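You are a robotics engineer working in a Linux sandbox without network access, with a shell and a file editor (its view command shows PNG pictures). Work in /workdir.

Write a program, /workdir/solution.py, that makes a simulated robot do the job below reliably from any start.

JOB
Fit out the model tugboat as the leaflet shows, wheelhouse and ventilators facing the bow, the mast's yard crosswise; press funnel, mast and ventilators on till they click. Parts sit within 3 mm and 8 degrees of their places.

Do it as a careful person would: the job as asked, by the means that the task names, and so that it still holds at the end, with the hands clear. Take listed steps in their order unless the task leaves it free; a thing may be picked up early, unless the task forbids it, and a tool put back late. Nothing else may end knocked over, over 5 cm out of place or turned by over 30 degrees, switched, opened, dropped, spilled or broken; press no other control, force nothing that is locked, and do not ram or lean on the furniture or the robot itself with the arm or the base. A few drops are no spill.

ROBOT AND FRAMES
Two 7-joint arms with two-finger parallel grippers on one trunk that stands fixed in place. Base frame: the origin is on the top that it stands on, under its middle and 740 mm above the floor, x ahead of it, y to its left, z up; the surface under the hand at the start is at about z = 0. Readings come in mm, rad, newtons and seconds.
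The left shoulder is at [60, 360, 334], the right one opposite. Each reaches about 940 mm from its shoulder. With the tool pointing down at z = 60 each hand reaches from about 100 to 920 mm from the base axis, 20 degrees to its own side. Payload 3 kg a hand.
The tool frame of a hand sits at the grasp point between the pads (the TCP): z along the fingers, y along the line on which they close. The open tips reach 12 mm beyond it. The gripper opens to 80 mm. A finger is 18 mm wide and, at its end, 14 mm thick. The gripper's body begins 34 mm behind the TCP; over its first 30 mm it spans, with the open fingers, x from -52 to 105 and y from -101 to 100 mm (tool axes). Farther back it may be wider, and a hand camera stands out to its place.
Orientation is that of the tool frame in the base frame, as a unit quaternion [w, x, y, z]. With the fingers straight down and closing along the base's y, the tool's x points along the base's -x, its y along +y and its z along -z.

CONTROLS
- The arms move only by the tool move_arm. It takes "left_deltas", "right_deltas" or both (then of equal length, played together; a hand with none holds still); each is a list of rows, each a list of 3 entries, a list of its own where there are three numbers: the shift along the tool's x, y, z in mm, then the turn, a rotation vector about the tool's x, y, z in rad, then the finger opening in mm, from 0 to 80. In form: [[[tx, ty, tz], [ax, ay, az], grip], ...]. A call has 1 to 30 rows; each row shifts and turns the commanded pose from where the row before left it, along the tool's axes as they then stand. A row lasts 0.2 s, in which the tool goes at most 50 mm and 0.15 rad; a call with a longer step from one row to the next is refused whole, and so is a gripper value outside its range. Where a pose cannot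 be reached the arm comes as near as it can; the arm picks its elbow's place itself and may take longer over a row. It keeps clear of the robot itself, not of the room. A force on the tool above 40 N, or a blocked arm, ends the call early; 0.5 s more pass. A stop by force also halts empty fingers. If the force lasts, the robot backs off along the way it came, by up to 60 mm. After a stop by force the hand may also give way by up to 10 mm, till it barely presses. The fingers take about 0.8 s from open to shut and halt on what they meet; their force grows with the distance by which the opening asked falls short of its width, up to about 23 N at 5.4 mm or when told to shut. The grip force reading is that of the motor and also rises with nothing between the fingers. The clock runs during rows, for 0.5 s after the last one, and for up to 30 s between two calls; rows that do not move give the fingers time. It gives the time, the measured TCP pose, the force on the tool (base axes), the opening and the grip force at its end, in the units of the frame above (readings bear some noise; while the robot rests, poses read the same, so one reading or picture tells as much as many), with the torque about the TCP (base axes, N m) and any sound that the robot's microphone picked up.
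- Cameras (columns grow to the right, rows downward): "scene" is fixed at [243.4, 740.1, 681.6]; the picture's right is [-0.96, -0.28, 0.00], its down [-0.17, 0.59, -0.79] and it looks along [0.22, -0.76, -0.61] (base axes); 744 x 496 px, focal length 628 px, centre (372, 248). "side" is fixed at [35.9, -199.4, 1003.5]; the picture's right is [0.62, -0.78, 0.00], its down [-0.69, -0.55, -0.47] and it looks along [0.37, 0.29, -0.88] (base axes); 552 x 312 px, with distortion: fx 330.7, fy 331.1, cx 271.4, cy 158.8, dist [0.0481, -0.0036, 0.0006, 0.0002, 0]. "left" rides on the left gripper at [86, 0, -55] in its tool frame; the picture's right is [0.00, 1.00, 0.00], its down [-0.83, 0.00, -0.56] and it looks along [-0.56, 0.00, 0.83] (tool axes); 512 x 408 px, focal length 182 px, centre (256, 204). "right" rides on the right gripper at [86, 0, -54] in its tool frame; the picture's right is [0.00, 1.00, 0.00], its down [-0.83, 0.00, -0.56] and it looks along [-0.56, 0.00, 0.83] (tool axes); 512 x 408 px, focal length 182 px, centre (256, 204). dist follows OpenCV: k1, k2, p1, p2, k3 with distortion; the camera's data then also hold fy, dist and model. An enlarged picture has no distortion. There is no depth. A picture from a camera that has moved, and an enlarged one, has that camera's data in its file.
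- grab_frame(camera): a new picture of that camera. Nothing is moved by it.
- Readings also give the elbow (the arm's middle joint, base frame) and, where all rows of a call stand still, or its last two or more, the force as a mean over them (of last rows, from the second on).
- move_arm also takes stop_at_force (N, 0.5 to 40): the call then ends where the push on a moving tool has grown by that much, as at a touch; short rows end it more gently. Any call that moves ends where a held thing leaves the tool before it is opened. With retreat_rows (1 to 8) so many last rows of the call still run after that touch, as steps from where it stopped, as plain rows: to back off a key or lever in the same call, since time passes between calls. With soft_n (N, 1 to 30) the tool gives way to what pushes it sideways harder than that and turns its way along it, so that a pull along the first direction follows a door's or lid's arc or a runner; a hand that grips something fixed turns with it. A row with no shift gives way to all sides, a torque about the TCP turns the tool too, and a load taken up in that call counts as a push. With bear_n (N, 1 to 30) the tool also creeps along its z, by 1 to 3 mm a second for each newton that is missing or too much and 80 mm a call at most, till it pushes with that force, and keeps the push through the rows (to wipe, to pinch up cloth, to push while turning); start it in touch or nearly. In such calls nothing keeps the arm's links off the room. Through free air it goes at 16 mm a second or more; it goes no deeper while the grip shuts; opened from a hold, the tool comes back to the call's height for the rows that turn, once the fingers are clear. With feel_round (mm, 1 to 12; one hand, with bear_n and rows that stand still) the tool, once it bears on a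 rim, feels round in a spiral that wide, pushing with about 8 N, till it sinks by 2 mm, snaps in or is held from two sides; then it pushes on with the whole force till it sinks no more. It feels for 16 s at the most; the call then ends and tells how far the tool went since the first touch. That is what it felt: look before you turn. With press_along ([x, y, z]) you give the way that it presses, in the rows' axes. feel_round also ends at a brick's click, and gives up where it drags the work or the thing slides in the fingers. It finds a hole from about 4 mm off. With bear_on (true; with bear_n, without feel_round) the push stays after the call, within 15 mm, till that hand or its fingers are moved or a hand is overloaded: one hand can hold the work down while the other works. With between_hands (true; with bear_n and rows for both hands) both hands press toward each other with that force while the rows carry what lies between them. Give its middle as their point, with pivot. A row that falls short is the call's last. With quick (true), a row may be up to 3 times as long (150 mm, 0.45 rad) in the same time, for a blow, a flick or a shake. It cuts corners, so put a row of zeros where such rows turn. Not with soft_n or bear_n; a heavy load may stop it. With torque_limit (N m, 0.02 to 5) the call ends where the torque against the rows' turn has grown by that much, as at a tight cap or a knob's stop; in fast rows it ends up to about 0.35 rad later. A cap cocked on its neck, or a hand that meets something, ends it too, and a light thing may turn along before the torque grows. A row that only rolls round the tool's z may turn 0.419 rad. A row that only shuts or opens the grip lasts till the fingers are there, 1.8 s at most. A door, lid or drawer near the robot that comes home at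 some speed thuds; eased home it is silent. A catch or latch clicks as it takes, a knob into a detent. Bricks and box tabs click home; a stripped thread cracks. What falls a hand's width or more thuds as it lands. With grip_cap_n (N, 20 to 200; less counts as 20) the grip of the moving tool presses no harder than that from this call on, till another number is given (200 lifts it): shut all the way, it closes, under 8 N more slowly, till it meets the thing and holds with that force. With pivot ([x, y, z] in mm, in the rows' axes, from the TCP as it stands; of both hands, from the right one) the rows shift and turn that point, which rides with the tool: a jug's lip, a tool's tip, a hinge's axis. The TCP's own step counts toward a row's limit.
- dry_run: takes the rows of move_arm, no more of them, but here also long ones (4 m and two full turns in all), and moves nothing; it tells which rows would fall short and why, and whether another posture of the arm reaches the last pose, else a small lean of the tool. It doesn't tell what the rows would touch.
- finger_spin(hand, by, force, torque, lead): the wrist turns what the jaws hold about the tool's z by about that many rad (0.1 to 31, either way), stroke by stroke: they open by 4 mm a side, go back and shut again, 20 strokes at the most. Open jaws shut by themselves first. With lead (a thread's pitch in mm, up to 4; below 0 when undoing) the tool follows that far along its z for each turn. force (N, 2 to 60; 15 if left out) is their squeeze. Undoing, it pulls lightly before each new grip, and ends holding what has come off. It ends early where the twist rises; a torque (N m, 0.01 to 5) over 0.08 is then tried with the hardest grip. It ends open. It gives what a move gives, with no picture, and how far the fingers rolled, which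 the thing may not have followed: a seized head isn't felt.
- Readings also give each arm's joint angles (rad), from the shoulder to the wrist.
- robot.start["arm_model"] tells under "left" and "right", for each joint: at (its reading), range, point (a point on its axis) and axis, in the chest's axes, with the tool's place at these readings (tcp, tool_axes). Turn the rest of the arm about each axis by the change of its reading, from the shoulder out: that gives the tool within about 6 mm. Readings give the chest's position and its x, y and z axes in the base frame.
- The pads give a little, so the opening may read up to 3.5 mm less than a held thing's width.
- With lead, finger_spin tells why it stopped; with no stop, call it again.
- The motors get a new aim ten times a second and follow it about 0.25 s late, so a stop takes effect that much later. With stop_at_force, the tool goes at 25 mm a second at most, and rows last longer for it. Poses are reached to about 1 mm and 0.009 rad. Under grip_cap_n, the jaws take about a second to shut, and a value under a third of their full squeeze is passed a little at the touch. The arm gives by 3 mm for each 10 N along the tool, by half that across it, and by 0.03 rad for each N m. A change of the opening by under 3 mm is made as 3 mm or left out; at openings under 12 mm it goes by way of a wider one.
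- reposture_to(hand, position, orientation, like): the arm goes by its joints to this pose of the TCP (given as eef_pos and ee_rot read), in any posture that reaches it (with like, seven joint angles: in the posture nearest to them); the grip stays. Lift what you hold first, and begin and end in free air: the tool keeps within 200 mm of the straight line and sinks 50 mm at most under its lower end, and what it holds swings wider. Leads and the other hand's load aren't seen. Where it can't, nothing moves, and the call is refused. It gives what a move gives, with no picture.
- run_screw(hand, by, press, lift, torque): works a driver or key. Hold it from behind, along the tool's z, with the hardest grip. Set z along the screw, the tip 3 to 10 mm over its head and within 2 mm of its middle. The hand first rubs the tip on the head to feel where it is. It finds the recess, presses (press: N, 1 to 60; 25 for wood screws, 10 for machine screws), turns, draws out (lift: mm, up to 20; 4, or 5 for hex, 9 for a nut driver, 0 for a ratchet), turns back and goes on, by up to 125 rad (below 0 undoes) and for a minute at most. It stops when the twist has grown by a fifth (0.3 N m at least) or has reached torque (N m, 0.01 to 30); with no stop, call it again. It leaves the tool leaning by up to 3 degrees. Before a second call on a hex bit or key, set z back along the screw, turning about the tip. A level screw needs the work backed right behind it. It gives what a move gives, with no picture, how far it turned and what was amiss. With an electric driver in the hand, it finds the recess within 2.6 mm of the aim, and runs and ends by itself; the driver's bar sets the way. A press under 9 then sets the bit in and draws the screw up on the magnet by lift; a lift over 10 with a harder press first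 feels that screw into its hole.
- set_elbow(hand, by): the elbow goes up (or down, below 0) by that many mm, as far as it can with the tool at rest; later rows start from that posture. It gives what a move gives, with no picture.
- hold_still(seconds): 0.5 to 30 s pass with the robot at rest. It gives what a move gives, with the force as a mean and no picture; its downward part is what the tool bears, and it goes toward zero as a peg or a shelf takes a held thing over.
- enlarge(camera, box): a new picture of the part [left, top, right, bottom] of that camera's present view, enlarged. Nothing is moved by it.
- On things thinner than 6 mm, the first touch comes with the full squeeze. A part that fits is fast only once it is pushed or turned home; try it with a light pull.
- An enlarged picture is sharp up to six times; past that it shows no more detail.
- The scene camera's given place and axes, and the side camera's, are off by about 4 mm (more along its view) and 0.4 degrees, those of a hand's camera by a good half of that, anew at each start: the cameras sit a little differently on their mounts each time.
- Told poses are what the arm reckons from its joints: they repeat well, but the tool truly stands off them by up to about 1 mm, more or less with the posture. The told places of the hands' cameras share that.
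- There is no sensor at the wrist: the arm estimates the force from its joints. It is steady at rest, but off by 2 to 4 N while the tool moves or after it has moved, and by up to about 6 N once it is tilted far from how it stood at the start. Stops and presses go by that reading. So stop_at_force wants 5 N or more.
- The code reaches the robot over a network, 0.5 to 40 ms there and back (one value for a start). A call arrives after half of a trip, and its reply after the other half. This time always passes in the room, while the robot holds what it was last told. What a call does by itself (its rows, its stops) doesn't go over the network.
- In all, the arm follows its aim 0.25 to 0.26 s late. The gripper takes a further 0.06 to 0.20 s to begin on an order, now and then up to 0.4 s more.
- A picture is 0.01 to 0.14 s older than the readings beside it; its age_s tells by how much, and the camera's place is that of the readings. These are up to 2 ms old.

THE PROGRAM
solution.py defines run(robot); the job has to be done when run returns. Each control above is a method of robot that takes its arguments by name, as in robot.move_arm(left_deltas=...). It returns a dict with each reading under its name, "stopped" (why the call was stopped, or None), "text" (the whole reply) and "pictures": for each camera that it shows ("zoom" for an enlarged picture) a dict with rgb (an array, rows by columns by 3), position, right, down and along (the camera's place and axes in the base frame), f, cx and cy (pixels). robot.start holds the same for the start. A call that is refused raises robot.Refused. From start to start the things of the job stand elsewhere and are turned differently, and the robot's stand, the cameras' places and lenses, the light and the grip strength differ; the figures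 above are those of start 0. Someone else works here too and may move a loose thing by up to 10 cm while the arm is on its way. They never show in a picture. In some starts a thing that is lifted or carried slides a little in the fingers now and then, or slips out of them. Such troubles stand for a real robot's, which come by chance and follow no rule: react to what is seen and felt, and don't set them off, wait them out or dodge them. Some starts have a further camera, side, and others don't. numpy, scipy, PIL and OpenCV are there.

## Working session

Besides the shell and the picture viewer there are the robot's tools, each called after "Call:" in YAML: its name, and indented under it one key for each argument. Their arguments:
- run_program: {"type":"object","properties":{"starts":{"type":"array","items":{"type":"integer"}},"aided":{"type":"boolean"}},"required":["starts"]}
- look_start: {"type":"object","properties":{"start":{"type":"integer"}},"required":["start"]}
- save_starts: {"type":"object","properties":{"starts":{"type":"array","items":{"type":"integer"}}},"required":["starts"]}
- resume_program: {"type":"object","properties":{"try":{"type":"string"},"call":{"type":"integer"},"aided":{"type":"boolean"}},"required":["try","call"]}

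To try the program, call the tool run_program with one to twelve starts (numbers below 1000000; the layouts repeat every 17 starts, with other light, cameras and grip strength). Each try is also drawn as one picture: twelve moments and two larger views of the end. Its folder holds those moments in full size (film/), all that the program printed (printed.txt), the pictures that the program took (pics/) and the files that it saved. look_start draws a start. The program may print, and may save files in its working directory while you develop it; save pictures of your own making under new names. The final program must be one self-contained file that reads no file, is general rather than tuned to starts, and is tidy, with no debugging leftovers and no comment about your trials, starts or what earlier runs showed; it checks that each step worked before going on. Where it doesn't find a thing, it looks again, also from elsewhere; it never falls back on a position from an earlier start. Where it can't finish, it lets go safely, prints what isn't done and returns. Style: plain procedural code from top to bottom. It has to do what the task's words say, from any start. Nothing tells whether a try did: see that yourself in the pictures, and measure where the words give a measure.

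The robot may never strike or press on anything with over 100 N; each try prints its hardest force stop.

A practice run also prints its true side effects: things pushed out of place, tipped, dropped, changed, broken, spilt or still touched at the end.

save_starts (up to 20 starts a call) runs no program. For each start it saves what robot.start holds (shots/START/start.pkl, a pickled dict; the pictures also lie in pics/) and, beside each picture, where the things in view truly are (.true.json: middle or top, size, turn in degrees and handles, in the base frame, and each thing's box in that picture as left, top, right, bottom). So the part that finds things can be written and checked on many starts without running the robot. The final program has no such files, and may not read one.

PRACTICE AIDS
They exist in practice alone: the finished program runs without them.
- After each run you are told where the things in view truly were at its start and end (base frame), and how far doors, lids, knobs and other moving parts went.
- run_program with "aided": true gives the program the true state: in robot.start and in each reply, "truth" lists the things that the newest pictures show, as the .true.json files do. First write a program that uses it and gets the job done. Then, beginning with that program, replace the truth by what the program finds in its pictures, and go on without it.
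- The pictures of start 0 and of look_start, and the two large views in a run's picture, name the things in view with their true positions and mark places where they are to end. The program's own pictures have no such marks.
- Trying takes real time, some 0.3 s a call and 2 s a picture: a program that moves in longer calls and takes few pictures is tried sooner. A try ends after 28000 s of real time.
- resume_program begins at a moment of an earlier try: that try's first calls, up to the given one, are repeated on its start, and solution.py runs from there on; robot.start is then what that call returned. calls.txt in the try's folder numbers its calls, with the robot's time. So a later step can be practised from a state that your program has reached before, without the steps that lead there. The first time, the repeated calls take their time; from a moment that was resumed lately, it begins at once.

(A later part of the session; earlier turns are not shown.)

```bash
cd /workdir; cat src/50_arms.py src/55_move.py src/60_look.py
```

```text
# ---------------------------------------------------------------- the arms

HANDS = ("left", "right")
ARMS = {}  # the joints and the camera of each arm
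NOW = {}  # the latest readings
DOWN = turn(Y, 180)
LINK_RADIUS = 62
CAMERA = np.array([86, 0, -55])  # about where a camera sits in the tool frame


def learn_joints(hand):
    chest, told = frame(np.transpose(NOW["chest axes"]), NOW["chest position"]), NOW["arm_model"][hand]
    low, high = np.transpose(told["range"])
    return dict(at=np.array(told["at"]), low=low, high=high, point=carry(chest, told["point"]),
                axis=unit(told["axis"]) @ chest[:3, :3].T, tool=chest @ frame(np.transpose(told["tool_axes"]), told["tcp"]),
                failed=[])


def tool_pose(hand):
    return frame(Rotation.from_quat(np.roll(NOW[hand + "_ee_rot"], -1)).as_matrix(), NOW[hand + "_eef_pos"])


def posture_of(hand):
    return np.array(NOW[hand + "_joint angles"], float)


def forward(hand, postures):
    """Tool poses, joint places and joint axes for rows of joint angles."""
    arm, places, axes = ARMS[hand], [], []
    moved = np.tile(np.eye(4), (len(postures), 1, 1))
    for point, axis, angle in zip(arm["point"], arm["axis"], (postures - arm["at"]).T):
        places.append(moved[:, :3, :3] @ point + moved[:, :3, 3])
        axes.append(moved[:, :3, :3] @ axis)
        moved[:, :3, :3] = moved[:, :3, :3] @ Rotation.from_rotvec(np.outer(angle, axis)).as_matrix()
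        moved[:, :3, 3] = places[-1] - moved[:, :3, :3] @ point
    return moved @ arm["tool"], np.stack(places, 1), np.stack(axes, 1)


def solve(hand, goals, seeds, rounds=36):
    """Joint angles near the seeds that put the tool on the goals, and whether they do."""
    arm, postures = ARMS[hand], np.array(seeds, float)
    for left in range(rounds, 0, -1):
        tools, places, axes = forward(hand, postures)
        error = np.c_[(goals[:, :3, 3] - tools[:, :3, 3]) / 300, rotvec(goals[:, :3, :3] @ tools[:, :3, :3].transpose(0, 2, 1))]
        slopes = np.concatenate([np.cross(axes, tools[:, None, :3, 3] - places) / 300, axes], 2)
        drift = 0.3 * (np.clip(postures, arm["low"] + 0.5, arm["high"] - 0.5) - postures)
        drift[:, 2] += 0.3 * (seeds[:, 2] - postures[:, 2])
        drift *= left > 8
        square = slopes.transpose(0, 2, 1) @ slopes + 1e-3 * np.eye(6)
        step = drift + (slopes @ np.linalg.solve(square, (error - (drift[:, None] @ slopes)[:, 0])[..., None]))[..., 0]
        postures = np.clip(postures + step / np.maximum(1, np.abs(step).max(1, keepdims=True) / 0.4), arm["low"], arm["high"])
    return postures, np.linalg.norm(error, axis=1) < 3e-3


def link_balls(hand, postures):
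    """The middles of balls that cover an arm from its elbow to its wrist."""
    tools, places, axes = forward(hand, postures)
    balls = [places[:, joint] + 60 * s * axes[:, joint] for joint in (3, 5) for s in SIDES]
    balls += [places[:, 3] + part * (places[:, 5] - places[:, 3]) for part in np.linspace(0, 1, 6)]
    return np.stack(balls + [tools[:, :3, 3] - back * tools[:, :3, 2] for back in (170, 230)], 1)


def arm_clearance(hand, postures, surroundings):
    """How far the links stay off the room and the things in it."""
    balls = link_balls(hand, postures)
    walls, dots = surroundings
    gaps = np.minimum(distances(walls, balls.reshape(-1, 3)).min(1), cKDTree(dots[::5]).query(balls.reshape(-1, 3))[0])
    return gaps.reshape(balls.shape[:2]).min(1) - LINK_RADIUS


def strain(hand, postures):
    """How awkward postures are: near a joint's end, stretched out, or with a straight wrist or a low elbow."""
    arm = ARMS[hand]
    spare = np.minimum(postures - arm["low"], arm["high"] - postures)
    spare[:, 3] = np.minimum(spare[:, 3] + 0.05, postures[:, 3] - 0.55)
    spare[:, 5] = np.minimum(spare[:, 5], postures[:, 5] - 0.1)
    cost = 12 * (np.clip(0.45 - spare, 0, 1) ** 2).sum(1) + 0.5 * postures[:, 2] ** 2 + 0.08 * postures[:, 4] ** 2
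    return np.where(spare.min(1) > 0.08, cost, np.inf)


def postures_for(hand, ways, surroundings):
    """For ways of a few near tool poses each, the best posture at each way's last pose, and its cost."""
    ways = np.asarray(ways)
    seeds = np.array([(-0.8 * elbow, 0.3, elbow, 2.0, wrist, 1.2, roll) for elbow, wrist in
                      ((0, 0), (0, 1.4), (0, -1.4), (0.7, -1), (-0.7, 1), (0.7, 1), (-0.7, -1)) for roll in (-2.6, -0.8, 1.0)])
    postures = np.tile(seeds, (len(ways), 1))
    goals = np.repeat(ways, len(seeds), 0)
    outward = goals[:, 0, :2, 3] - 190 * goals[:, 0, :2, 2] - ARMS[hand]["point"][0, :2]
    postures[:, 0] += np.arctan2(outward[:, 1], outward[:, 0])
    costs = np.zeros(len(goals))
    for k in range(ways.shape[1]):
        alive = np.isfinite(costs)
        if alive.any():
            postures[alive], reached = solve(hand, goals[alive, k], postures[alive], 14 if k else 36)
            clear = arm_clearance(hand, postures[alive], surroundings) > 20
            costs[alive] = np.maximum(costs[alive], np.where(reached & clear, strain(hand, postures[alive]), np.inf))
    costs += 0.04 * np.abs(postures - posture_of(hand)).max(1)
    for failed in ARMS[hand]["failed"]:
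        costs += 3 * (np.abs(postures - failed).max(1) < 0.4)
    best = costs.reshape(len(ways), -1).argmin(1) + len(seeds) * np.arange(len(ways))
    return postures[best], costs[best]


# ---------------------------------------------------------------- moving

LOAD = {}  # the pose of a held part in the tool frame, by the part's name
PARKING, PARKING_RISE = np.array([305, 410, 530]), 150


class Setback(Exception):
    """A step did not work."""


def act(call, **arguments):
    """Makes a call to the robot, keeps the readings and returns why it stopped early, if it did."""
    NOW.update(call(**arguments))
    calllog(arguments)  #DEV
    return NOW["stopped"]


def glide(robot, hand, goal, step=25, **options):
    """Moves the tool straight to a pose, by that many mm a row at most."""
    here = tool_pose(hand)
    way, spin = (inverse(here) @ goal)[:3, 3], rotvec(here[:3, :3].T @ goal[:3, :3])
    count = int(min(max(np.linalg.norm(way) / step, np.linalg.norm(spin) / 0.08), 29)) + 1
    rows = [[Rotation.from_rotvec(-spin * k / count).apply(way / count).tolist(), (spin / count).tolist(), ARMS[hand]["grip"]]
            for k in range(count)]
    return act(robot.move_arm, **{hand + "_deltas": rows}, **options)


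def set_grip(robot, hand, opening):
    ARMS[hand]["grip"] = float(opening)
    act(robot.move_arm, **{hand + "_deltas": [[[0, 0, 0], [0, 0, 0], float(opening)]] * 3})


def tool_clearance(hand, tool, surroundings, enough):
    """How far a hand and its load stay off their surroundings."""
    gap = clearance(hand_body(round(NOW[hand + "_finger_gap"])), tool, surroundings, enough)
    for name, held in LOAD.items():
        gap = clearance(SHAPES[kind_of(name)], tool @ held, surroundings, gap) if ARMS[hand]["grip"] == 0 else gap
    return gap


def with_other_arm(hand, surroundings):
    other = HANDS[hand == "left"]
    balls = link_balls(other, posture_of(other)[None])[0]
    pieces = [box("", *(ball[:, None] + (-LINK_RADIUS - 25, LINK_RADIUS + 25))) for ball in balls]
    pieces.append(("", carry(tool_pose(other), hand_body(80)["corners"])))
    return room(pieces), surroundings[1]


def lifted(hand, posture, surroundings):
    """The posture raised straight up till the hand is well clear of everything, or as far as it goes."""
    tools = np.array([shift(0, 0, rise) for rise in range(0, 200, 15)]) @ forward(hand, posture[None])[0]
    postures, reached = solve(hand, tools, np.tile(posture, (len(tools), 1)), 14)
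    options = [(tool_clearance(hand, tool, surroundings, 35), raised) for tool, raised in zip(tools[reached], postures[reached])]
    return max(options, key=lambda option: option[0], default=(0, posture))


def leg_is_clear(hand, start, end, surroundings, margin):
    postures = np.linspace(start, end, int(np.abs(end - start).max() / 0.04) + 3)[1:-1]
    return arm_clearance(hand, postures, surroundings).min() > min(margin, 12) and all(
        tool_clearance(hand, tool, surroundings, margin) >= margin for tool in np.random.permutation(forward(hand, postures)[0]))


def route(hand, start, end, surroundings, margin):
    """Postures between which the arm can swing straight from start to end."""
    middle, arm = (start + end) / 2, ARMS[hand]
    raised = [middle - rise * np.array((0, 1, 0, 0.2, 0, -1.2, 0)) for rise in (0, 0.1, -0.1, 0.25, 0.45)]
    others = raised[1] + np.random.normal(size=(600, 7)) * np.outer(np.linspace(0.05, 0.6, 600), (1, 1, 1, 1, 2, 1, 2))
    for via in np.clip(np.r_[raised, others], arm["low"] + 0.1, arm["high"] - 0.1):
        if leg_is_clear(hand, via, start, surroundings, margin) and leg_is_clear(hand, via, end, surroundings, margin):
            return [start, end] if (via == middle).all() else [start, via, end]
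    raise Setback("no free way for the arm")


def reposture(robot, hand, posture):
    """Swings an arm a short way by its joints; False if that is refused or stopped."""
    tool = forward(hand, posture[None])[0][0]
    try:
        return not act(robot.reposture_to, hand=hand, position=tool[:3, 3].tolist(), like=posture.tolist(),
                       orientation=np.roll(Rotation.from_matrix(tool[:3, :3]).as_quat(), 1).tolist())
    except robot.Refused:
        note("! refused", hand, tool, posture, "from", posture_of(hand))  #DEV
        return False


def swing_to(robot, hand, posture):
    """Takes an arm to a posture: straight up, across through free air, and straight down."""
    surroundings = with_other_arm(hand, scene(*LOAD))
    (first, start), (last, end) = lifted(hand, posture_of(hand), surroundings), lifted(hand, posture, surroundings)
    stops = route(hand, start, end, surroundings, min(25, first - 4, last - 4))
    steps = [step for a, b in zip(stops, stops[1:])
             for step in np.linspace(a, b, int((np.abs(b - a) / (0.7, 0.5, 0.7, 0.7, 1.2, 0.9, 2)).max()) + 2)[1:]]
    here, raised, goal = forward(hand, np.array([posture_of(hand), start, posture]))[0]
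    rise = (raised - here)[2, 3]
    if (rise > 5 and glide(robot, hand, shift(0, 0, rise) @ tool_pose(hand))
            or not all(reposture(robot, hand, step) for step in steps) or glide(robot, hand, goal, 15)):
        ARMS[hand]["failed"].append(posture)
        raise Setback("the arm could not go that way")


def parked(hand):
    return tool_pose(hand)[2, 3] > PARKING[2] - 30 and tool_pose(hand)[0, 3] < PARKING[0] + 30


def park(robot, hand):
    """Draws a hand back in front of its own shoulder, and raises it there, where no shelf is overhead."""
    if not parked(hand):
        top = shift(*PARKING * (1, 1 if hand == "left" else -1, 1)) @ DOWN
        swing_to(robot, hand, postures_for(hand, [[top, shift(0, 0, -PARKING_RISE) @ top]], scene(*LOAD))[0][0])
        glide(robot, hand, top, 45)


def travel(robot, hand, posture):
    park(robot, HANDS[hand == "left"])
    if parked(hand):
        glide(robot, hand, shift(0, 0, -PARKING_RISE) @ tool_pose(hand), 45)
    swing_to(robot, hand, posture)


def travel_to_best(robot, ways, costs, hands=HANDS):
    """Takes a hand to the end of the way that suits an arm best; returns the hand and the way."""
    surroundings, options = scene(*LOAD), []
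    for hand in hands:
        postures, strains = postures_for(hand, ways, surroundings)
        options += zip(strains + costs, [hand] * len(ways), postures, ways)
    cost, hand, posture, way = min(options, key=lambda option: option[0])
    if not np.isfinite(cost):
        raise Setback("no arm reaches there")
    travel(robot, hand, posture)
    return hand, way


# ---------------------------------------------------------------- looking

PARTS = ("deckhouse", "wheelhouse", "funnel", "vent 1", "vent 2", "winch", "lifeboat", "mast")


def camera_pose(picture):
    axes = np.transpose([picture["right"], picture["down"], picture["along"]])
    return frame(Rotation.from_matrix(axes).as_matrix(), picture["position"])


def learn_camera(hand):
    picture = NOW["pictures"][hand]
    return dict(camera=inverse(tool_pose(hand)) @ camera_pose(picture), f=picture["f"],
                centre=np.array([picture["cx"], picture["cy"]]), size=np.array(picture["rgb"].shape[1::-1]))


def view_from(hand, tool):
    """What a hand's camera takes in with the tool in a pose, without the picture."""
    arm = ARMS[hand]
    camera, fingers = tool @ arm["camera"], solid(hand_pieces(NOW[hand + "_finger_gap"])[:9])
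    return dict(to_camera=inverse(camera), eye=camera[:3, 3], f=arm["f"], centre=arm["centre"], size=arm["size"],
                tool=tool, hands=[(fingers, tool)])


def look(robot, hand, points=None):
    """A view from a hand's camera, enlarged as far as it still shows the points."""
    arm = ARMS[hand]
    size, spots = arm["size"], np.array([(0, 0), arm["size"]])
    if points is not None:
        spots = np.clip(project(view_from(hand, tool_pose(hand)), points)[0], 0, size)
    share = np.clip((np.ptp(spots, axis=0) / size).max(), 1 / 6, 1)
    corner = np.clip((spots.min(0) + spots.max(0) - share * size) / 2, 0, (1 - share) * size)
    reply = robot.enlarge(camera=hand, box=np.r_[corner, corner + share * size].astype(int).tolist())
    if DEVLOG["n"] < 1: note(list(reply), reply["text"])  #DEV
    NOW.update(reply)
    picture = NOW["pictures"]["zoom"]
    image = cv2.GaussianBlur(picture["rgb"].astype(np.float32), (0, 0), 1)
    tool, tint = frame(camera_pose(picture)[:3, :3] @ arm["camera"][:3, :3].T, tool_pose(hand)[:3, 3]), tints(image)
    if "green" not in arm and (tint[..., 0] < -0.15).mean() > 0.03:
        arm["green"] = np.median(tint[tint[..., 0] < -0.15], axis=0)
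    view = dict(view_from(hand, tool), image=image, tint=tint - arm.get("green", 0), f=picture["f"],
                centre=np.array([picture["cx"], picture["cy"]]) - 0.5, size=np.array(image.shape[1::-1]))
    keep(view, hand)  #DEV
    return view


def surround(shape, pose, margin):
    """Points that frame a shape with a margin."""
    corners = carry(pose, shape["corners"])
    return np.concatenate([corners + s * margin * axis for s in SIDES for axis in np.eye(3)])


def calibrate(robot, hand):
    """Finds how a camera really sits on its hand, from where it sees the open fingers."""
    fingers = model(finger_pieces(81.2), 1)
    view = dict(look(robot, hand, surround(fingers, tool_pose(hand), 6)), hands=[])
    fits = [fit(fingers, view["tool"] @ shift(*start), [view], (), (4, 3, 2, 1.5, 1), leeway(3, 0), 0.001)
            for start in ((0, 0, 0), (2, 0, 3), (-2, 0, -3), (0, 3, 0), (0, -3, 0))]
    pose, share = max(fits, key=lambda result: result[1])
    if share > 0.4:
        ARMS[hand]["camera"] = inverse(pose) @ view["tool"] @ ARMS[hand]["camera"]
    note("mount", hand, ARMS[hand]["camera"][:3, 3], share)  #DEV


def patches(mask):
    """The pixels of the largest patches in a mask."""
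    _, labels, stats, _ = cv2.connectedComponentsWithStats(cv2.morphologyEx(mask.astype(np.uint8), cv2.MORPH_OPEN, np.ones((3, 3))))
    areas = np.r_[0, stats[1:, cv2.CC_STAT_AREA]]
    return np.argwhere((areas > 0.15 * areas.max())[labels])[:, ::-1]


def outline_of(view, mask, z):
    """The pose, with x along it, and the length of the rectangle round patches that lie at a height."""
    spots = patches(mask)
    if len(spots) < 100:
        return np.eye(4), 0
    centre, sides, angle = cv2.minAreaRect(on_level(view, spots, z)[:, :2].astype(np.float32))
    return shift(*centre, z) @ turn(Z, (angle + 90 * (sides[1] > sides[0])) % 180), max(sides)


def find_board_and_hull(view):
    """Notes where the board and the hull are; False if the view does not show both."""
    board, length = outline_of(view, likeness(view["tint"], TINTS["board"]) > 0.3, BOARD_HEIGHT)
    if abs(length - 2 * BOARD_HALF[1]) > 40:
        return False
    board = fit(model(board_pieces()[:1], 6), board @ shift(0, 0, -BOARD_HEIGHT) @ turn(Z, -90), [view], (), (12, 8, 5, 4),
                leeway((10, 10, 0), (0, 0, 3)), 0.001)[0]
    over = np.abs(carry(inverse(board), on_level(view, pixels(view), DECK_HEIGHT))[:, :2]) < BOARD_HALF - (0, 60)
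    hull, length = outline_of(view, (likeness(view["tint"], TINTS["deck"]) > 0.3) & over.all(1).reshape(view["image"].shape[:2]), DECK_HEIGHT)
    hull, share = max((fit(SHAPES["hull"], hull @ turn(Z, angle) @ shift(along, 0, 0), [view], (), (12, 8, 5, 3), leeway((10, 10, 0), (0, 0, 5)), 0.001)
                       for angle in (0, 180) for along in (-12, 0, 12)), key=lambda result: result[1])
    note("board", board[:3, 3], board[1, 0], "hull", length, hull[:3, 3], hull[0, 0], share)  #DEV
    if share > 0.45:
        PLACES.update(board=board, hull=hull)
    return share > 0.45


def get_bearings(robot):
    """Has each camera look over the whole board, to learn its colours and its mount and to find the hull."""
    for hand, side in zip(HANDS, SIDES):
        for x, y in ((340, 60 * side), (380, 200 * side), (380, -80 * side)):
            travel_to_best(robot, [[shift(x, y, 335) @ turn(Y, 10) @ DOWN]], 0, [hand])
            calibrate(robot, hand)
            view = look(robot, hand)
            if "green" in ARMS[hand] and find_board_and_hull(view):
                break
    if "hull" not in PLACES:
        raise Setback("the hull was not found")


def overview(robot, place, tilt):
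    """Views of the ground round a place, from high above."""
    hand, _ = travel_to_best(robot, [[shift(place[0] + 42, place[1], 310) @ turn(Y, tilt) @ DOWN]], 0)
    return [look(robot, hand, [(place[0] + x, place[1] + y, 0) for x in xs for y in (-half, half)])
            for xs, half in (((-130, 190), 200), ((-215, -20), 130), ((-40, 190), 140))]


def survey(robot, attempt):
    """Views of the board and the table round it, from other places at each attempt."""
    offset, tilt = ((0, 20), (-60, 5), (70, 25))[attempt % 3]
    views = [view for y in (-270, -90, 270, 90) for view in overview(robot, carry(PLACES["board"], (offset / 2, y + offset, 0)), tilt)]
    move_boat("hull", fit(SHAPES["hull"], PLACES["hull"], views, things("hull"), (4, 3, 2, 1.5), leeway(3, (0, 0, 1)), 1)[0])
    return views


def viewpoints(name):
    """Pairs of tool poses, side by side, from which a part can be seen closely, and a cost for each pair."""
    shape, surroundings, ways, costs = SHAPES[kind_of(name)], scene(), [], []
    middle, skin = carry(PLACES[name], shape["middle"]), carry(PLACES[name], shape["skin"][:30])
    for heading in range(0, 360, 45):
        for tilt in (0, -20, 20, 40):
            for distance in (125, 170, 230):
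                aimed = shift(*middle) @ turn(Z, heading) @ turn(Y, tilt) @ DOWN @ shift(0, 0, -distance)
                pair = [aimed @ shift(0, 40 * s, 0) for s in SIDES]
                if all(clearance(hand_body(80), tool, surroundings) >= 25 for tool in (aimed, *pair)):
                    covered = sum(hidden(body, carry(inverse(pose) @ tool, CAMERA), carry(inverse(pose), skin), 0).mean()
                                  for body, pose in things(name) for tool in pair)
                    ways.append(pair)
                    costs.append(distance / 100 + 0.3 * (tilt < 0) + 0.8 * (tilt > 30) + 3 * covered)
                    break
    return ways, np.array(costs)


def inspect(robot, name):
    """Looks at a loose part closely from two sides and notes its exact pose; forgets it if it is not there."""
    kind, pose = kind_of(name), PLACES[name]
    hand, pair = travel_to_best(robot, *viewpoints(name))
    views = [look(robot, hand, surround(SHAPES[kind], pose, 16))]
    glide(robot, hand, pair[0])
    views.append(look(robot, hand, surround(SHAPES[kind], pose, 16)))
    del PLACES[name]
    place = carry(pose, bulk(kind))
    score, pose = recognise(kind, views, np.r_[place[:2], floor_at(place)], 16, things(), [pose])
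    if score > 0.2:
        score, pose = polish(kind, pose, views, things())
    note("inspect", name, score, pose)  #DEV
    show(name + "_inspect", views, [(SHAPES[kind], pose)], things())  #DEV
    if score > 0.45:
        PLACES[name] = pose
    return name in PLACES


def find_parts(robot, names):
    """Looks for those of the parts whose places are not known, again from elsewhere if need be."""
    for attempt in range(3):
        missing = sorted((name for name in names if name not in PLACES), key=lambda name: list(SIGNS).index(kind_of(name)))
        views = survey(robot, attempt) if missing else []
        for name in missing:
            for pose in islice(search(kind_of(name), views, things()), 4):
                PLACES[name] = pose
                if inspect(robot, name):
                    break
```

```bash
cd /workdir; cat src/70_plan.py src/80_handle.py src/90_run.py; cat solution.py | head -70
```

```text
# ---------------------------------------------------------------- choosing how to take a part and where to put it

# What each part goes on, where, and the turns about its upright axis that leave it the same.
SEATS = dict(deckhouse=("hull", [(10, 0, 0)], [0]), wheelhouse=("deckhouse", [(43, 0, 26)], [0]),
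             funnel=("deckhouse", [(-8, 0, 26)], range(0, 360, 30)), vent=("deckhouse", [(-49, -15, 26), (-49, 15, 26)], [0]),
             winch=("hull", [(-80, 0, 0)], [0, 180]), lifeboat=("hull", [(-122, 0, 0)], [0]), mast=("hull", [(106, 0, 0)], [0, 180]))

# How each part can be held: the closing direction (None round the upright axis), the width, the middle and a cost.
GRIPS = dict(deckhouse=[(Y, 52, (0, 0, 12), 0), (Y, 52, (22, 0, 12), 0.5), (Y, 52, (-22, 0, 12), 0.5), (Z, 26, (14, 0, 13), 1),
                        (None, 10, (-8, 0, 30.5), 2)],
             wheelhouse=[(Y, 40, (0, 0, 20), 0), (X, 34, (0, 0, 20), 0.3), (Z, 38.5, (0, 14, 19.2), 1), (Z, 38.5, (0, -14, 19.2), 1)],
             winch=[(Y, 34, (0, 0, 19), 0), (X, 16, (0, 0, 20.6), 1)],
             lifeboat=[(X, 24, (0, 0, 23), 0), (X, 24, (0, 5, 23), 0.2), (X, 24, (0, -5, 23), 0.2), (Y, 60, (0, 0, 23), 1.5)],
             funnel=[(None, 28, (0, 0, 36), 0), (None, 28, (0, 0, 48), 0.2), (None, 28, (0, 0, 26), 0.4), (Z, 68, (0, 0, 34), 1.5)],
             vent=[(None, 13, (0, 0, 10.5), 0), (None, 13, (0, 0, 12), 0.1), (Y, 18, (3, 0, 28), 0.6), (Z, 38, (2, 0, 19), 1)],
             mast=[(None, 12.5, (0, 0, 26), 0), (None, 12.5, (0, 0, 32), 0.3), (None, 7, (0, 0, 50), 1)])
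RELEASE = 4.5  # how much wider than a part the fingers open to let it go


def seats(name):
    """The poses in which a part may end, leaving out those that another part has taken."""
    carrier, places, turns = SEATS[kind_of(name)]
    poses = [PLACES[carrier] @ shift(*place) @ turn(Z, angle) for place in places for angle in turns]
    return [pose for pose in poses if all(np.linalg.norm((pose - other)[:3, 3]) > 8 for _, other in things(name, "hull", "deckhouse"))]


def stands(name):
    """For each side that a part can rest on, poses on free spots where it can be set down to be taken anew."""
    kind = kind_of(name)
    reach = BOARD_HALF - SHAPES[kind]["radius"] * 0.8
    spots = carry(PLACES["board"], [(x, y, BOARD_HEIGHT) for x in np.linspace(-reach[0], 0, 6) for y in np.linspace(-0.7, 0.7, 15) * reach[1]])
    free = cKDTree(scene(name)[1][:, :2]).query(spots[:, :2])[0] - SHAPES[kind]["radius"]
    merit = np.minimum(free, 70) - 0.1 * np.linalg.norm(spots[:, :2] - (320, 0), axis=1)
    first = spots[merit.argmax()]
    second = spots[(merit - 99 * (np.linalg.norm(spots - first, axis=1) < 80)).argmax()]
    groups = [[shift(*spot) @ turn(Z, heading) @ rest for spot in (first, second) for heading in range(0, 360, 30)] for rest in RESTS[kind]]
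    if kind == "vent":  # too short to be stood up on the board, as the hand would touch it
        groups[1:] = [[PLACES["hull"] @ shift(-101, y, 0) @ turn(Z, heading) for y in (0, 20) for heading in range(0, 360, 30)]]
    return groups


def grasps(kind, pose):
    """Ways to hold a part that lies in a pose: the cost, the width and the tool's poses in its frame, deepest first."""
    up = pose[2, :3]
    for closing, width, middle, cost in GRIPS[kind]:
        if closing is not None:
            closings = [closing]
        elif abs(up[2]) < 0.7:
            closings = [carry(turn(Z, angle), unit(np.cross(up, Z))) for angle in (0, -7, 7, -14, 14)]
        else:
            closings = [carry(turn(Z, angle), Y) for angle in range(0, 180, 15)]
        for across in [s * c for c in closings for s in SIDES if abs(c @ up) < 0.4]:
            for pitch in np.arange(-55, 56, 5 if abs(up[2]) < 0.7 else 11):
                ahead = carry(turn(across, pitch), unit((up @ across) * across - up))
                axes = np.c_[np.cross(across, ahead), across, ahead]
                yield (cost + 0.3 * (pitch / 45) ** 2 + 3 * (across @ up) ** 2, width,
                       [frame(axes, middle - depth * ahead) for depth in (1, 4, 6, 7.5, 9)])


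def view_cost(tool):
    """A cost for a tool pose that leans far over or has its camera low."""
    return (angle_between(tool[:3, 2], -Z) / 75) ** 2 + max(0, 1 - (tool[2, :3] @ CAMERA) / 50) ** 2


def room_to_put(tool, width, surroundings):
    """How far the hand stays off other things as it comes down with a part, lets go and draws back."""
    gap = clearance(hand_body(width + RELEASE, 50), tool, surroundings, 5) + 0.5
    for rise in (8, 16, 30):
        gap = clearance(hand_body(width - 1), shift(0, 0, rise) @ tool, surroundings, gap) if gap > 0 else gap
    return gap


def room_to_take(kind, pose, grasp, width, surroundings):
    """The widest useful opening for a grasp and how far the hand then stays off everything."""
    alone = surroundings[0], carry(pose, SHAPES[kind]["dots"])
    if clearance(hand_body(width + 3), pose @ grasp, alone, 1) < 0.6:
        return width, 0
    options = [(width + extra, clearance(hand_body(width + extra, 70), pose @ grasp, (alone[0], np.r_[alone[1], surroundings[1]]), extra / 3))
               for extra in (14, 8, 5)]
    return max(options, key=lambda option: option[1])


def choices(name, pose, goals, surroundings):
    """Yields the moves of a part to the goals that keep the hand clear at both ends, the likely best first."""
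    kind, pairs, taking = kind_of(name), [], {}
    for index, (cost, width, depths) in enumerate(grasps(kind, pose)):
        pairs += [(cost + view_cost(goal @ depths[0]), index, width, depths, goal) for goal in goals if goal[2, :3] @ depths[0][:3, 2] < -0.05]
    for cost, index, width, depths, goal in sorted(pairs, key=lambda pair: pair[0]):
        options = []
        for depth, grasp in enumerate(depths):
            if (index, depth) not in taking:
                taking[index, depth] = room_to_take(kind, pose, grasp, width, surroundings)
            opening, first = taking[index, depth]
            second = room_to_put(goal @ grasp, width, surroundings) if first > 0.6 else 0
            if second > 0.4:
                options.append(dict(cost=cost + 0.03 * depth ** 2 + 0.6 / first + 0.6 / second, grasp=grasp, width=width, opening=opening, goal=goal))
                if min(first, second) > 3:
                    break
        if options:
            yield min(options, key=lambda option: option["cost"])


def way_in(tool):
    """The poses that the hand passes to take a part, ending with the one that it comes from."""
    return [tool, shift(0, 0, 60) @ tool, tool @ shift(0, 0, -70)]


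def way_down(tool):
    """The poses that the hand passes to put a part down, ending with the one that it comes from."""
    return [tool, tool @ shift(0, 0, -50), shift(0, 0, 50) @ tool]


def plan(name, pose, goals):
    """The best move of a part from a pose to one of the goals, with the hand that makes it; None if there is none."""
    surroundings = scene(name)
    moves = choices(name, pose, goals, surroundings)
    for _ in range(8):
        batch, found = list(islice(moves, 30)), []
        for hand in HANDS if batch else ():
            costs = postures_for(hand, [way_down(move["goal"] @ move["grasp"]) for move in batch], surroundings)[1]
            left = [dict(move, hand=hand, cost=move["cost"] + cost) for move, cost in zip(batch, costs) if np.isfinite(cost)]
            if left:
                postures, costs = postures_for(hand, [way_in(pose @ move["grasp"]) for move in left], surroundings)
                found += [dict(move, posture=posture, cost=move["cost"] + cost) for move, posture, cost in zip(left, postures, costs) if np.isfinite(cost)]
        if found:
            return min(found, key=lambda move: move["cost"])
    return None


def next_move(name):
    """The move that takes a part to its seat, or else to a spot from where it can be taken there."""
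    pose, turned = PLACES[name], None
    direct = plan(name, pose, seats(name))
    if direct:
        return dict(direct, final=True)
    for goals in stands(name):
        for _ in range(3):
            move = plan(name, pose, goals)
            if not move:
                break
            if plan(name, move["goal"], seats(name)):
                return dict(move, final=False)
            if not turned and angle_between(move["goal"][2, :3], pose[2, :3]) > 45:
                turned = dict(move, final=False)
            goals = [goal for goal in goals if gap_between(kind_of(name), goal, move["goal"]) > SHAPES[kind_of(name)]["radius"] / 2]
    return turned


# ---------------------------------------------------------------- taking a part and putting it on

CLICKING = ("funnel", "vent", "mast")
AROUND = np.array([(x, y, 0) for x in (0, -4, 4) for y in (0, -4, 4)])
TOUCH = 8  # the force in N that counts as meeting something


def home_in(robot, hand, goal):
    """Moves the tool to a pose near by, and again by what it fell short."""
    for _ in range(3):
        glide(robot, hand, goal, 5)
        if np.linalg.norm((tool_pose(hand) - goal)[:3, 3]) < 0.35:
            break
    note("home_in", inverse(goal) @ tool_pose(hand))  #DEV


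def check_hold(hand, width):
    if not width - 5 < NOW[hand + "_finger_gap"] < width + 4:
        LOAD.clear()
        raise Setback("it is not between the fingers")


def look_in_hand(robot, hand, name, width):
    """Notes how a part sits between the fingers now."""
    check_hold(hand, width)
    shape = SHAPES[kind_of(name)]
    view = look(robot, hand, surround(shape, tool_pose(hand) @ LOAD[name], 8))
    tool = view["tool"]
    pose, share = fit(shape, tool @ LOAD[name], [view], (), (2, 1.5, 1, 0.6), leeway((0.6, 0.4, 0.6), (2, 3, 2), tool), 0.001)
    slid, better = fit(shape, tool @ LOAD[name], [view], (), (7, 5, 3, 2, 1, 0.6), leeway((4, 0.4, 4), (5, 12, 5), tool), 0.001)
    note("in hand", name, share, LOAD[name] @ inverse(inverse(tool) @ pose), better, inverse(tool) @ slid, inverse(tool) @ pose)  #DEV
    LOAD[name] = inverse(tool) @ (slid if better > share + 0.08 else pose)
    show(name + "_hand", [view], [(shape, tool @ LOAD[name])])  #DEV


def look_before_taking(robot, hand, name, move):
    """Notes the poses of a part and its neighbours as this hand sees them; returns the view."""
    kind, last = kind_of(name), PLACES[name]
    view = look(robot, hand, surround(SHAPES[kind], last, 35))
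    for other, pose in list(PLACES.items()):
        shape = SHAPES.get(kind_of(other))
        if other not in ("board", *FITTED) and room_round(view, carry(pose, shape["middle"])) > 0:
            pose, share = refit(shape, pose, [view], things(other), leeway((3, 3, 0), (0, 0, 2)), AROUND)
            note("before taking", other, share, agreement(kind_of(other), pose, [view], things(other)), inverse(PLACES[other]) @ pose)  #DEV
            if share > 0.45 and agreement(kind_of(other), pose, [view], things(other)) > 0.2:
                move_boat(other, pose) if other == "hull" else PLACES.update({other: pose})
    show(name + "_take", [view], things())  #DEV
    if PLACES[name] is last:
        raise Setback("it is no longer there")
    if clearance(hand_body(move["opening"], 70), PLACES[name] @ move["grasp"], scene(name)) < 0.2:
        raise Setback("there is no room for the fingers")
    return view


def take(robot, name, move):
    """Picks a part up, looking at it again on the way."""
    hand, grasp, shape = move["hand"], move["grasp"], SHAPES[kind_of(name)]
    set_grip(robot, hand, move["opening"])
    travel(robot, hand, move["posture"])
    views = [look_before_taking(robot, hand, name, move)]
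    if glide(robot, hand, PLACES[name] @ grasp @ shift(0, 0, -30), 4, stop_at_force=TOUCH):
        raise Setback("the fingers met something")
    views.append(look(robot, hand, surround(shape, PLACES[name], 8)))
    pose, share = fit(shape, PLACES[name], views, things(name), (2, 1.5, 1, 0.6), leeway((1, 1, 0.5), 1.5), 0.2)
    note("near", name, share, inverse(PLACES[name]) @ pose)  #DEV
    show(name + "_near", views[-1:], [(shape, pose)], things(name))  #DEV
    if share < 0.4:
        raise Setback("it is no longer there")
    PLACES[name] = pose
    home_in(robot, hand, pose @ grasp @ shift(0, 0, -28))
    if glide(robot, hand, pose @ grasp, 2, stop_at_force=TOUCH):
        glide(robot, hand, tool_pose(hand) @ shift(0, 0, -1))
        if (inverse(tool_pose(hand)) @ pose @ grasp)[2, 3] > 4:
            raise Setback("the fingers met something")
    off = inverse(PLACES[name] @ grasp) @ tool_pose(hand)
    note("grasp off", off)  #DEV
    show(name + "_open", [look(robot, hand, surround(shape, pose, 8))], [(shape, pose)], things(name))  #DEV
    set_grip(robot, hand, 0)
    LOAD[name] = inverse(grasp @ shift(off[0, 3], 0, off[2, 3]) @ turn(Y, np.degrees(rotvec(off[:3, :3])[1])))
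    check_hold(hand, move["width"])
    glide(robot, hand, shift(0, 0, 60) @ tool_pose(hand), 8)
    look_in_hand(robot, hand, name, move["width"])


def look_at_seat(robot, hand, name, carrier, seat, views):
    """Adds a view of what a part is to go on, as far as the part leaves it open, and notes where that is."""
    shape, others = SHAPES[carrier], things(name, carrier)
    points = open_edges(hand, tool_pose(hand), name, carrier, seat)
    view = look(robot, hand, np.r_[points - 8, points + 8] if len(points) else None)
    view["hands"].append((SHAPES[kind_of(name)], view["tool"] @ LOAD[name]))
    views.append(view)
    pose, share = refit(shape, PLACES[carrier], views, others, leeway((2, 2, 0.7), (0.2, 0.2, 1)), AROUND[:1] if views[1:] else AROUND)
    note("carrier", carrier, share, inverse(PLACES[carrier]) @ pose)  #DEV
    show(name + "_carrier", views[-1:], [(shape, pose)], others)  #DEV
    if share < 0.45:
        raise Setback("the boat is not where it was seen")
    move_boat(carrier, pose)


def open_edges(hand, tool, name, carrier, seat):
    """The points on a carrier's edges near a seat that the camera sees past the held part."""
    shape, others = SHAPES[carrier], things(name, carrier) + [(SHAPES[kind_of(name)], tool @ LOAD[name])]
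    points = shape["edge"][visible_edges(shape, PLACES[carrier], view_from(hand, tool), others)]
    away = np.linalg.norm(points - seat[:3, 3], axis=1)
    return carry(PLACES[carrier], points[(away < 75) | (away.argsort().argsort() < 100)])


def can_glide(hand, goal, margin):
    """Whether the arm can take the tool straight to a pose near by."""
    tools, surroundings = np.array([shift(*part * (goal - tool_pose(hand))[:3, 3]) @ tool_pose(hand) for part in (0.5, 1)]), scene(*LOAD)
    postures, reached = solve(hand, tools, np.tile(posture_of(hand), (2, 1)), 14)
    return (reached.all() and np.isfinite(strain(hand, postures)).all() and arm_clearance(hand, postures, surroundings).min() > 15
            and all(tool_clearance(hand, tool, surroundings, margin) >= margin for tool in tools))


def line_up(robot, hand, name, carrier, seat, width):
    """From above a seat, looks at the boat and the held part and brings the part just over its pegs."""
    above, views = tool_pose(hand), []
    asides = [shift(*carry(turn(Z, angle), (60, 0, 10))) @ above for angle in range(0, 360, 45)]
    asides.sort(key=lambda tool: -(np.linalg.norm(open_edges(hand, tool, name, carrier, seat) - (PLACES[carrier] @ seat)[:3, 3], axis=1) < 90).sum())
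    for aside in islice((tool for tool in asides if can_glide(hand, tool, 12)), 1):
        glide(robot, hand, aside, 15)
        look_at_seat(robot, hand, name, carrier, seat, views)
        glide(robot, hand, above, 15)
    for rise in (18, 12):
        look_in_hand(robot, hand, name, width)
        look_at_seat(robot, hand, name, carrier, seat, views)
        home_in(robot, hand, shift(0, 0, rise) @ PLACES[carrier] @ seat @ inverse(LOAD[name]))


def push_down(robot, hand, force, **options):
    """Presses straight down with a force; True if something clicked."""
    rows = [[[0, 0, 0], [0, 0, 0], ARMS[hand]["grip"]]] * 12
    act(robot.move_arm, **{hand + "_deltas": rows}, bear_n=force, press_along=(-tool_pose(hand)[2, :3]).tolist(), **options)
    return clicked()


def clicked():
    return any(line.startswith("heard") and ("snap" in line or "click" in line) for line in NOW["text"].splitlines())


def press_on(robot, hand, name, goal, feel):
    """Lowers the held part onto its pegs; True if it went home, with a click where there has to be one."""
    glide(robot, hand, shift(0, 0, -2) @ goal, 1.5, stop_at_force=TOUCH)
    note("down", (tool_pose(hand) - goal)[:3, 3])  #DEV
    click = clicked()
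    if (tool_pose(hand) - goal)[2, 3] > (2.5 if feel else 5.5):
        click = push_down(robot, hand, 10, feel_round=3)
        note("felt", (tool_pose(hand) - goal)[:3, 3])  #DEV
    if kind_of(name) not in CLICKING:
        return (tool_pose(hand) - goal)[2, 3] < 2.5
    click = click or (tool_pose(hand) - goal)[2, 3] < 5.5 and any(push_down(robot, hand, force) for force in (14, 19, 24, 30))
    note("pressed", click, (tool_pose(hand) - goal)[:3, 3])  #DEV
    return click


def let_go(robot, hand, name, goal):
    """Opens the fingers and draws the hand back the way that was planned."""
    PLACES[name] = goal @ LOAD.pop(name)
    set_grip(robot, hand, NOW[hand + "_finger_gap"] + 1 + RELEASE)
    glide(robot, hand, goal, 5)
    glide(robot, hand, goal @ shift(0, 0, -50), 8)


def put_on(robot, name, move):
    """Carries the held part to its seat and puts it on."""
    hand, carrier = move["hand"], SEATS[kind_of(name)][0]
    seat = inverse(PLACES[carrier]) @ move["goal"]
    travel_to_best(robot, [way_down(move["goal"] @ inverse(LOAD[name]))], 0, [hand])
    for attempt in range(3):
        line_up(robot, hand, name, carrier, seat, move["width"])
        goal = PLACES[carrier] @ seat @ inverse(LOAD[name])
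        home = press_on(robot, hand, name, goal, attempt > 0)
        show(name + "_down", [look(robot, hand, surround(SHAPES[kind_of(name)], PLACES[carrier] @ seat, 20))], [])  #DEV
        if home:
            return let_go(robot, hand, name, goal)
        glide(robot, hand, shift(0, 0, 50) @ tool_pose(hand), 8)
    raise Setback("it does not go on")


def put_down(robot, hand, name, pose):
    """Carries the held part to a pose on the ground and sets it down there."""
    travel_to_best(robot, [way_down(pose @ inverse(LOAD[name]))], 0, [hand])
    look_in_hand(robot, hand, name, NOW[hand + "_finger_gap"])
    goal = pose @ inverse(LOAD[name])
    glide(robot, hand, shift(0, 0, 10) @ goal, 8, stop_at_force=TOUCH) or glide(robot, hand, shift(0, 0, -1.5) @ goal, 1.5, stop_at_force=6)
    let_go(robot, hand, name, max(goal, tool_pose(hand), key=lambda tool: tool[2, 3]))


def run(robot):
    try: main(robot)
    except Exception as e:
        import traceback; note(traceback.format_exc()); print("CRASH", repr(e))
def main(robot):
    NOW.update(robot.start)
    for hand in HANDS:
        ARMS[hand] = dict(learn_joints(hand), **learn_camera(hand), grip=80)
    get_bearings(robot)
    find_parts(robot, PARTS)
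    for name in PARTS:
        for attempt in range(5):
            find_parts(robot, [name])
            move = next_move(name)
            if not move: note("NO MOVE", name); break
            note("move", name, {k: fmt(v) for k, v in move.items()})
            try:
                take(robot, name, move)
            except Setback as e:
                note("setback", e)
                LOAD.clear(); set_grip(robot, move["hand"], move["opening"])
                glide(robot, move["hand"], tool_pose(move["hand"]) @ shift(0, 0, -30), 8)
                inspect(robot, name)
                continue
            if move["final"]:
                put_on(robot, name, move)
                show(name + "_left", [look(robot, move["hand"], surround(SHAPES[kind_of(name)], PLACES[name], 20))], [(SHAPES[kind_of(name)], PLACES[name])], things(name))  #DEV
                FITTED.append(name)
                break
            put_down(robot, move["hand"], name, move["goal"])
            inspect(robot, name)
    for hand in HANDS:
        park(robot, hand)
"""Fits out the model tugboat in the order of its leaflet.

Lengths are in mm, angles in degrees unless they are joint angles. A pose is a 4x4 matrix.
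The frame of the hull and of every part has x toward the bow, y to port and z up, with the
origin in the middle of the deck or of the part's underside.
"""
from functools import lru_cache
from itertools import islice

import cv2
import numpy as np
from scipy.spatial import ConvexHull, cKDTree
from scipy.spatial.transform import Rotation


# ---------------------------------------------------------------- poses

X, Y, Z = np.eye(3)


def unit(v):
    v = np.asarray(v, float)
    return v / np.maximum(np.linalg.norm(v, axis=-1, keepdims=True), 1e-9)


def frame(rot, place):
    pose = np.eye(4)
    pose[:3, :3], pose[:3, 3] = rot, place
    return pose


def shift(x, y, z):
    return frame(np.eye(3), (x, y, z))


def turn(axis, degrees):
    return frame(Rotation.from_rotvec(unit(axis) * np.radians(degrees)).as_matrix(), (0, 0, 0))


def inverse(pose):
    return frame(pose[:3, :3].T, -pose[:3, :3].T @ pose[:3, 3])


def carry(pose, points):
    return np.asarray(points, float) @ pose[:3, :3].T + pose[:3, 3]


def rotvec(rot):
    return Rotation.from_matrix(rot).as_rotvec()


def angle_between(a, b):
    return np.degrees(np.arccos(np.clip(unit(a) @ unit(b), -1, 1)))


def swing(a, b):
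    """The shortest turn that takes direction a to direction b."""
    axis = np.cross(unit(a), unit(b))
    return turn(axis if np.linalg.norm(axis) > 1e-6 else np.cross(a, (0.6, 0.8, 0)), angle_between(a, b))


def nudged(pose, step, about):
    """The pose shifted by step[:3] and turned by the rotation vector step[3:] about a point."""
    rot = Rotation.from_rotvec(step[3:]).as_matrix()
    return frame(rot, about - rot @ about + step[:3]) @ pose


import pickle, time  #DEV
np.set_printoptions(precision=2, suppress=True, linewidth=200)  #DEV
DEVLOG = dict(n=0, views=[], t0=time.time())  #DEV
```

```bash
cd /workdir; tail -40 solution.py; cat runs/017_start5/calls.txt | cut -c1-260; ls runs/017_start5 runs/017_start5/film; cat dev/mock.py
```

```text
    for attempt in range(3):
        line_up(robot, hand, name, carrier, seat, move["width"])
        goal = PLACES[carrier] @ seat @ inverse(LOAD[name])
        home = press_on(robot, hand, name, goal, attempt > 0)
        show(name + "_down", [look(robot, hand, surround(SHAPES[kind_of(name)], PLACES[carrier] @ seat, 20))], [])  #DEV
        if home:
            return let_go(robot, hand, name, goal)
        glide(robot, hand, shift(0, 0, 50) @ tool_pose(hand), 8)
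    raise Setback("it does not go on")


def put_down(robot, hand, name, pose):
    """Carries the held part to a pose on the ground and sets it down there."""
    travel_to_best(robot, [way_down(pose @ inverse(LOAD[name]))], 0, [hand])
    look_in_hand(robot, hand, name, NOW[hand + "_finger_gap"])
    goal = pose @ inverse(LOAD[name])
    glide(robot, hand, shift(0, 0, 10) @ goal, 8, stop_at_force=TOUCH) or glide(robot, hand, shift(0, 0, -1.5) @ goal, 1.5, stop_at_force=6)
    let_go(robot, hand, name, max(goal, tool_pose(hand), key=lambda tool: tool[2, 3]))


def run(robot):
    NOW.update(robot.start)
    for hand in HANDS:
        ARMS[hand] = dict(learn_joints(hand), **learn_camera(hand), grip=80)
    note(ARMS["right"]["low"], ARMS["right"]["high"])
    park(robot, "left")
    def go(hand, q):
        tool = forward(hand, np.array([q]))[0][0]
        try:
            act(robot.reposture_to, hand=hand, position=tool[:3, 3].tolist(), like=list(q), orientation=np.roll(Rotation.from_matrix(tool[:3, :3]).as_quat(), 1).tolist()); note("ok", posture_of(hand)-q)
        except robot.Refused as e: note("REF", tool, e)
    go("right", [0.6,0.1,0.2,2.1,-0.1,1.0,-0.2])
    go("right", [0.85,0.25,0.46,2.15,-0.25,0.9,-0.36])
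    go("right", [0.71,0.13,0.82,2.18,-0.45,1.14,-1.81])
    go("right", [0.78,0.19,0.64,2.165,-0.35,1.02,-1.08])
    go("right", [0.71,0.13,0.82,2.18,-0.45,1.14,-1.81])
    go("right", [0.97,0.48,0.39,1.77,-0.23,1.22,-2.02])
    go("right", [1.31,0.5,0.,1.88,0,0.76,-1.83])
    go("right", [1.39,0.3,-0.04,2.21,0.07,0.89,-0.04])
    go("right", [1.31,0.57,0.,1.88,0.11,1.18,0.89])
1 2.3 s reposture_to
2 3.5 s reposture_to
3 4.7 s reposture_to
4 5.8 s reposture_to
5 7.3 s move_arm
6 8.6 s move_arm
7 10.8 s reposture_to
8 11.9 s reposture_to
9 13.6 s reposture_to
10 16.4 s reposture_to
runs/017_start5:
calls.txt
film
film.png
log.txt
pics
printed.txt
solution.py

runs/017_start5/film:
00_0s.png
01_0s.png
02_6s.png
03_6s.png
04_6s.png
05_11s.png
06_11s.png
07_16s.png
08_16s.png
09_16s.png
10_16s.png
11_16s.png
from plan_t import *
os.chdir('/tmp')
class Mock:
    class Refused(Exception): pass
    def __init__(s): s.t=0;s.n=0;s.low=99
    def reply(s,hand,q,gap=None):
        T=forward(hand,q[None])[0][0];s.n+=1
        r={hand+'_joint angles':q,hand+'_eef_pos':T[:3,3],hand+'_ee_rot':np.roll(Rotation.from_matrix(T[:3,:3]).as_quat(),1),'stopped':None,'time':s.t,'text':''}
        if gap is not None: r[hand+'_finger_gap']=gap
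        return r
    def reposture_to(s,hand,position,orientation,like): s.t+=1.6;return s.reply(hand,np.array(like))
    def move_arm(s,left_deltas=None,right_deltas=None,**k):
        hand='left' if left_deltas else 'right';T=tool_pose(hand);q=posture_of(hand)
        for a,b,g in left_deltas or right_deltas:
            assert np.linalg.norm(a)<=50 and np.linalg.norm(b)<=.15
            T=T@frame(Rotation.from_rotvec(b).as_matrix(),a);Q,ok=solve(hand,T[None],q[None],8);q=Q[0];s.t+=.2
            if not ok[0]: print('short',hand,T[:3,3].round())
        s.t+=.5
        return s.reply(hand,q,g if g else 20)
def tour(s):
    setup(s);P=dict(PLACES);PLACES.clear();R=Mock();t=time.time();out=[]
    for h in HANDS: ARMS[h]['grip']=80
    try:
        for hand,side in zip(HANDS,SIDES):
            travel_to_best(R,[[shift(340,60*side,335)@turn(Y,10)@DOWN]],0,[hand]);PLACES.update(board=P['board'],hull=P['hull'])
        for y in (-270,-90,270,90):
            place=carry(PLACES['board'],(0,y,0));travel_to_best(R,[[shift(place[0]+42,place[1],310)@turn(Y,20)@DOWN]],0)
        PLACES.update(P)
        for n in sorted((n for n in PARTS if n in PLACES),key=lambda n:PLACES[n][1,3]):
            h,pair=travel_to_best(R,*viewpoints(n));glide(R,h,pair[0]);out.append(h[0])
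    except Setback as e: out.append(str(e))
    return f'{s} {"".join(out)} calls {R.n} t {R.t:.0f} cpu {time.time()-t:.0f}'
if __name__=='__main__':
    for r in Pool(2).imap(tour,[int(a) for a in sys.argv[1:]] or range(17)): print(r,flush=True)
```

```bash
cd /workdir; cat dev/plan_t.py; cat dev/ed.py; cat dev/lg.sh; grep -h "refused" runs/01[5-6]*/log.txt | cut -c1-250
```

```text
import sys,time
from lib import *
from multiprocessing import Pool
def setup(s):
    NOW.update(pickle.load(open(f'/workdir/shots/{s}/start.pkl','rb')))
    for h in HANDS: ARMS[h]=learn_joints(h)
    bx,by,_,_=survey(s);PLACES.clear()
    PLACES['board']=shift(bx,by,0);PLACES['hull']=shift(bx+55,by,76)@turn(Z,90);n=0
    for s_,k,p,sc,e in pickle.load(open('/workdir/dev/poses.pkl','rb')):
        if s_!=s: continue
        if k=='vent': n+=1;k=f'vent {n}'
        if np.linalg.norm(e[:2])<8: PLACES[k]=p
def one(s):
    setup(s);out=[]
    for name in ('deckhouse','wheelhouse','funnel','vent 1','vent 2','winch','lifeboat','mast'):
        t=time.time();txt=''
        if name in PLACES:
          for it in range(3):
            m=next_move(name)
            if not m: txt+=' NONE';break
            T=m['goal']@m['grasp'];T0=PLACES[name]@m['grasp']
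            txt+=' %s c%.1f w%d+%d t%d>%d%s'%(m['hand'][0],m['cost'],m['width'],m['opening']-m['width'],angle_between(T0[:3,2],-Z),angle_between(T[:3,2],-Z),'' if m['final'] else ' |')
            PLACES[name]=m['goal']
            if m['final']: break
        PLACES[name]=seats(name)[0]
        out.append('%s%s %.0fs'%(name[:3],txt,time.time()-t))
    return f'{s}: '+'; '.join(out)
if __name__=='__main__':
    for r in Pool(2).imap(one,[int(a) for a in sys.argv[1:]] or range(17)): print(r,flush=True)
def sub(p,a,b):
    p='/workdir/src/'+p;s=open(p).read();assert a in s,(p,a);open(p,'w').write(s.replace(a,b))
def cut(p,a,b,new):
    p='/workdir/src/'+p;s=open(p).read();i=s.index(a);j=s.index(b,i+1) if b else len(s);open(p,'w').write(s[:i]+new+s[j:])
#!/bin/bash
# lg.sh rundir [from-pattern]
grep -v '^ *[0-9]* ~' /workdir/runs/$1/log.txt | grep -v '^  File\|^    [a-z^]' | sed -n "/${2:-move}/,\$p" | cut -c1-${W:-170}
 335 ! refused left [235.0 -241.5 143.9|-140.1 102.5 14.2] [ 1.15  0.57  0.16  1.74 -0.08  1.04 -3.07] from [ 0.74  0.16  0.07  2.03 -0.01  1.18 -2.31]
 546 ! refused right [213.0 241.2 265.5|95.3 137.2 -12.0] [ 0.63  0.59  0.92  1.62 -0.58  1.43 -3.38] from [ 0.66  0.43  0.71  1.76 -0.42  1.58 -2.23]
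 551 ! refused right [223.4 255.0 141.5|-180.0 -0.0 0.0] [ 1.31  0.5   0.    1.88 -0.    0.76 -1.83] from [ 0.97  0.48  0.39  1.77 -0.23  1.22 -2.02]
 294 ! refused right [138.3 137.3 242.9|158.7 36.4 20.9] [ 0.71  0.13  0.82  2.18 -0.45  1.14 -1.81] from [ 0.85  0.25  0.46  2.15 -0.25  0.9  -0.36]
 313 ! refused right [158.7 146.3 257.7|158.2 36.3 21.0] [ 1.48  0.1   0.01  2.13 -0.36  1.14 -1.92] from [ 1.34  0.13  0.1   2.45 -0.02  0.56 -0.11]
 336 ! refused right [152.6 143.6 257.7|157.7 33.6 5.7] [ 2.14  0.18 -0.72  2.06 -0.07  1.23 -2.12] from [ 1.77  0.16 -0.34  2.25 -0.04  0.9  -1.12]
 359 ! refused right [180.7 154.6 88.7|27.8 -156.9 32.3] [ 1.31  0.57 -0.    1.88  0.11  1.18  0.89] from [ 1.39  0.3  -0.04  2.21  0.07  0.89 -0.04]
 382 ! refused right [166.2 149.8 287.8|155.9 30.6 -9.4] [ 1.36  0.19  0.02  1.89 -0.03  1.44 -2.14] from [ 1.28  0.16  0.13  2.17 -0.04  1.   -1.12]
```

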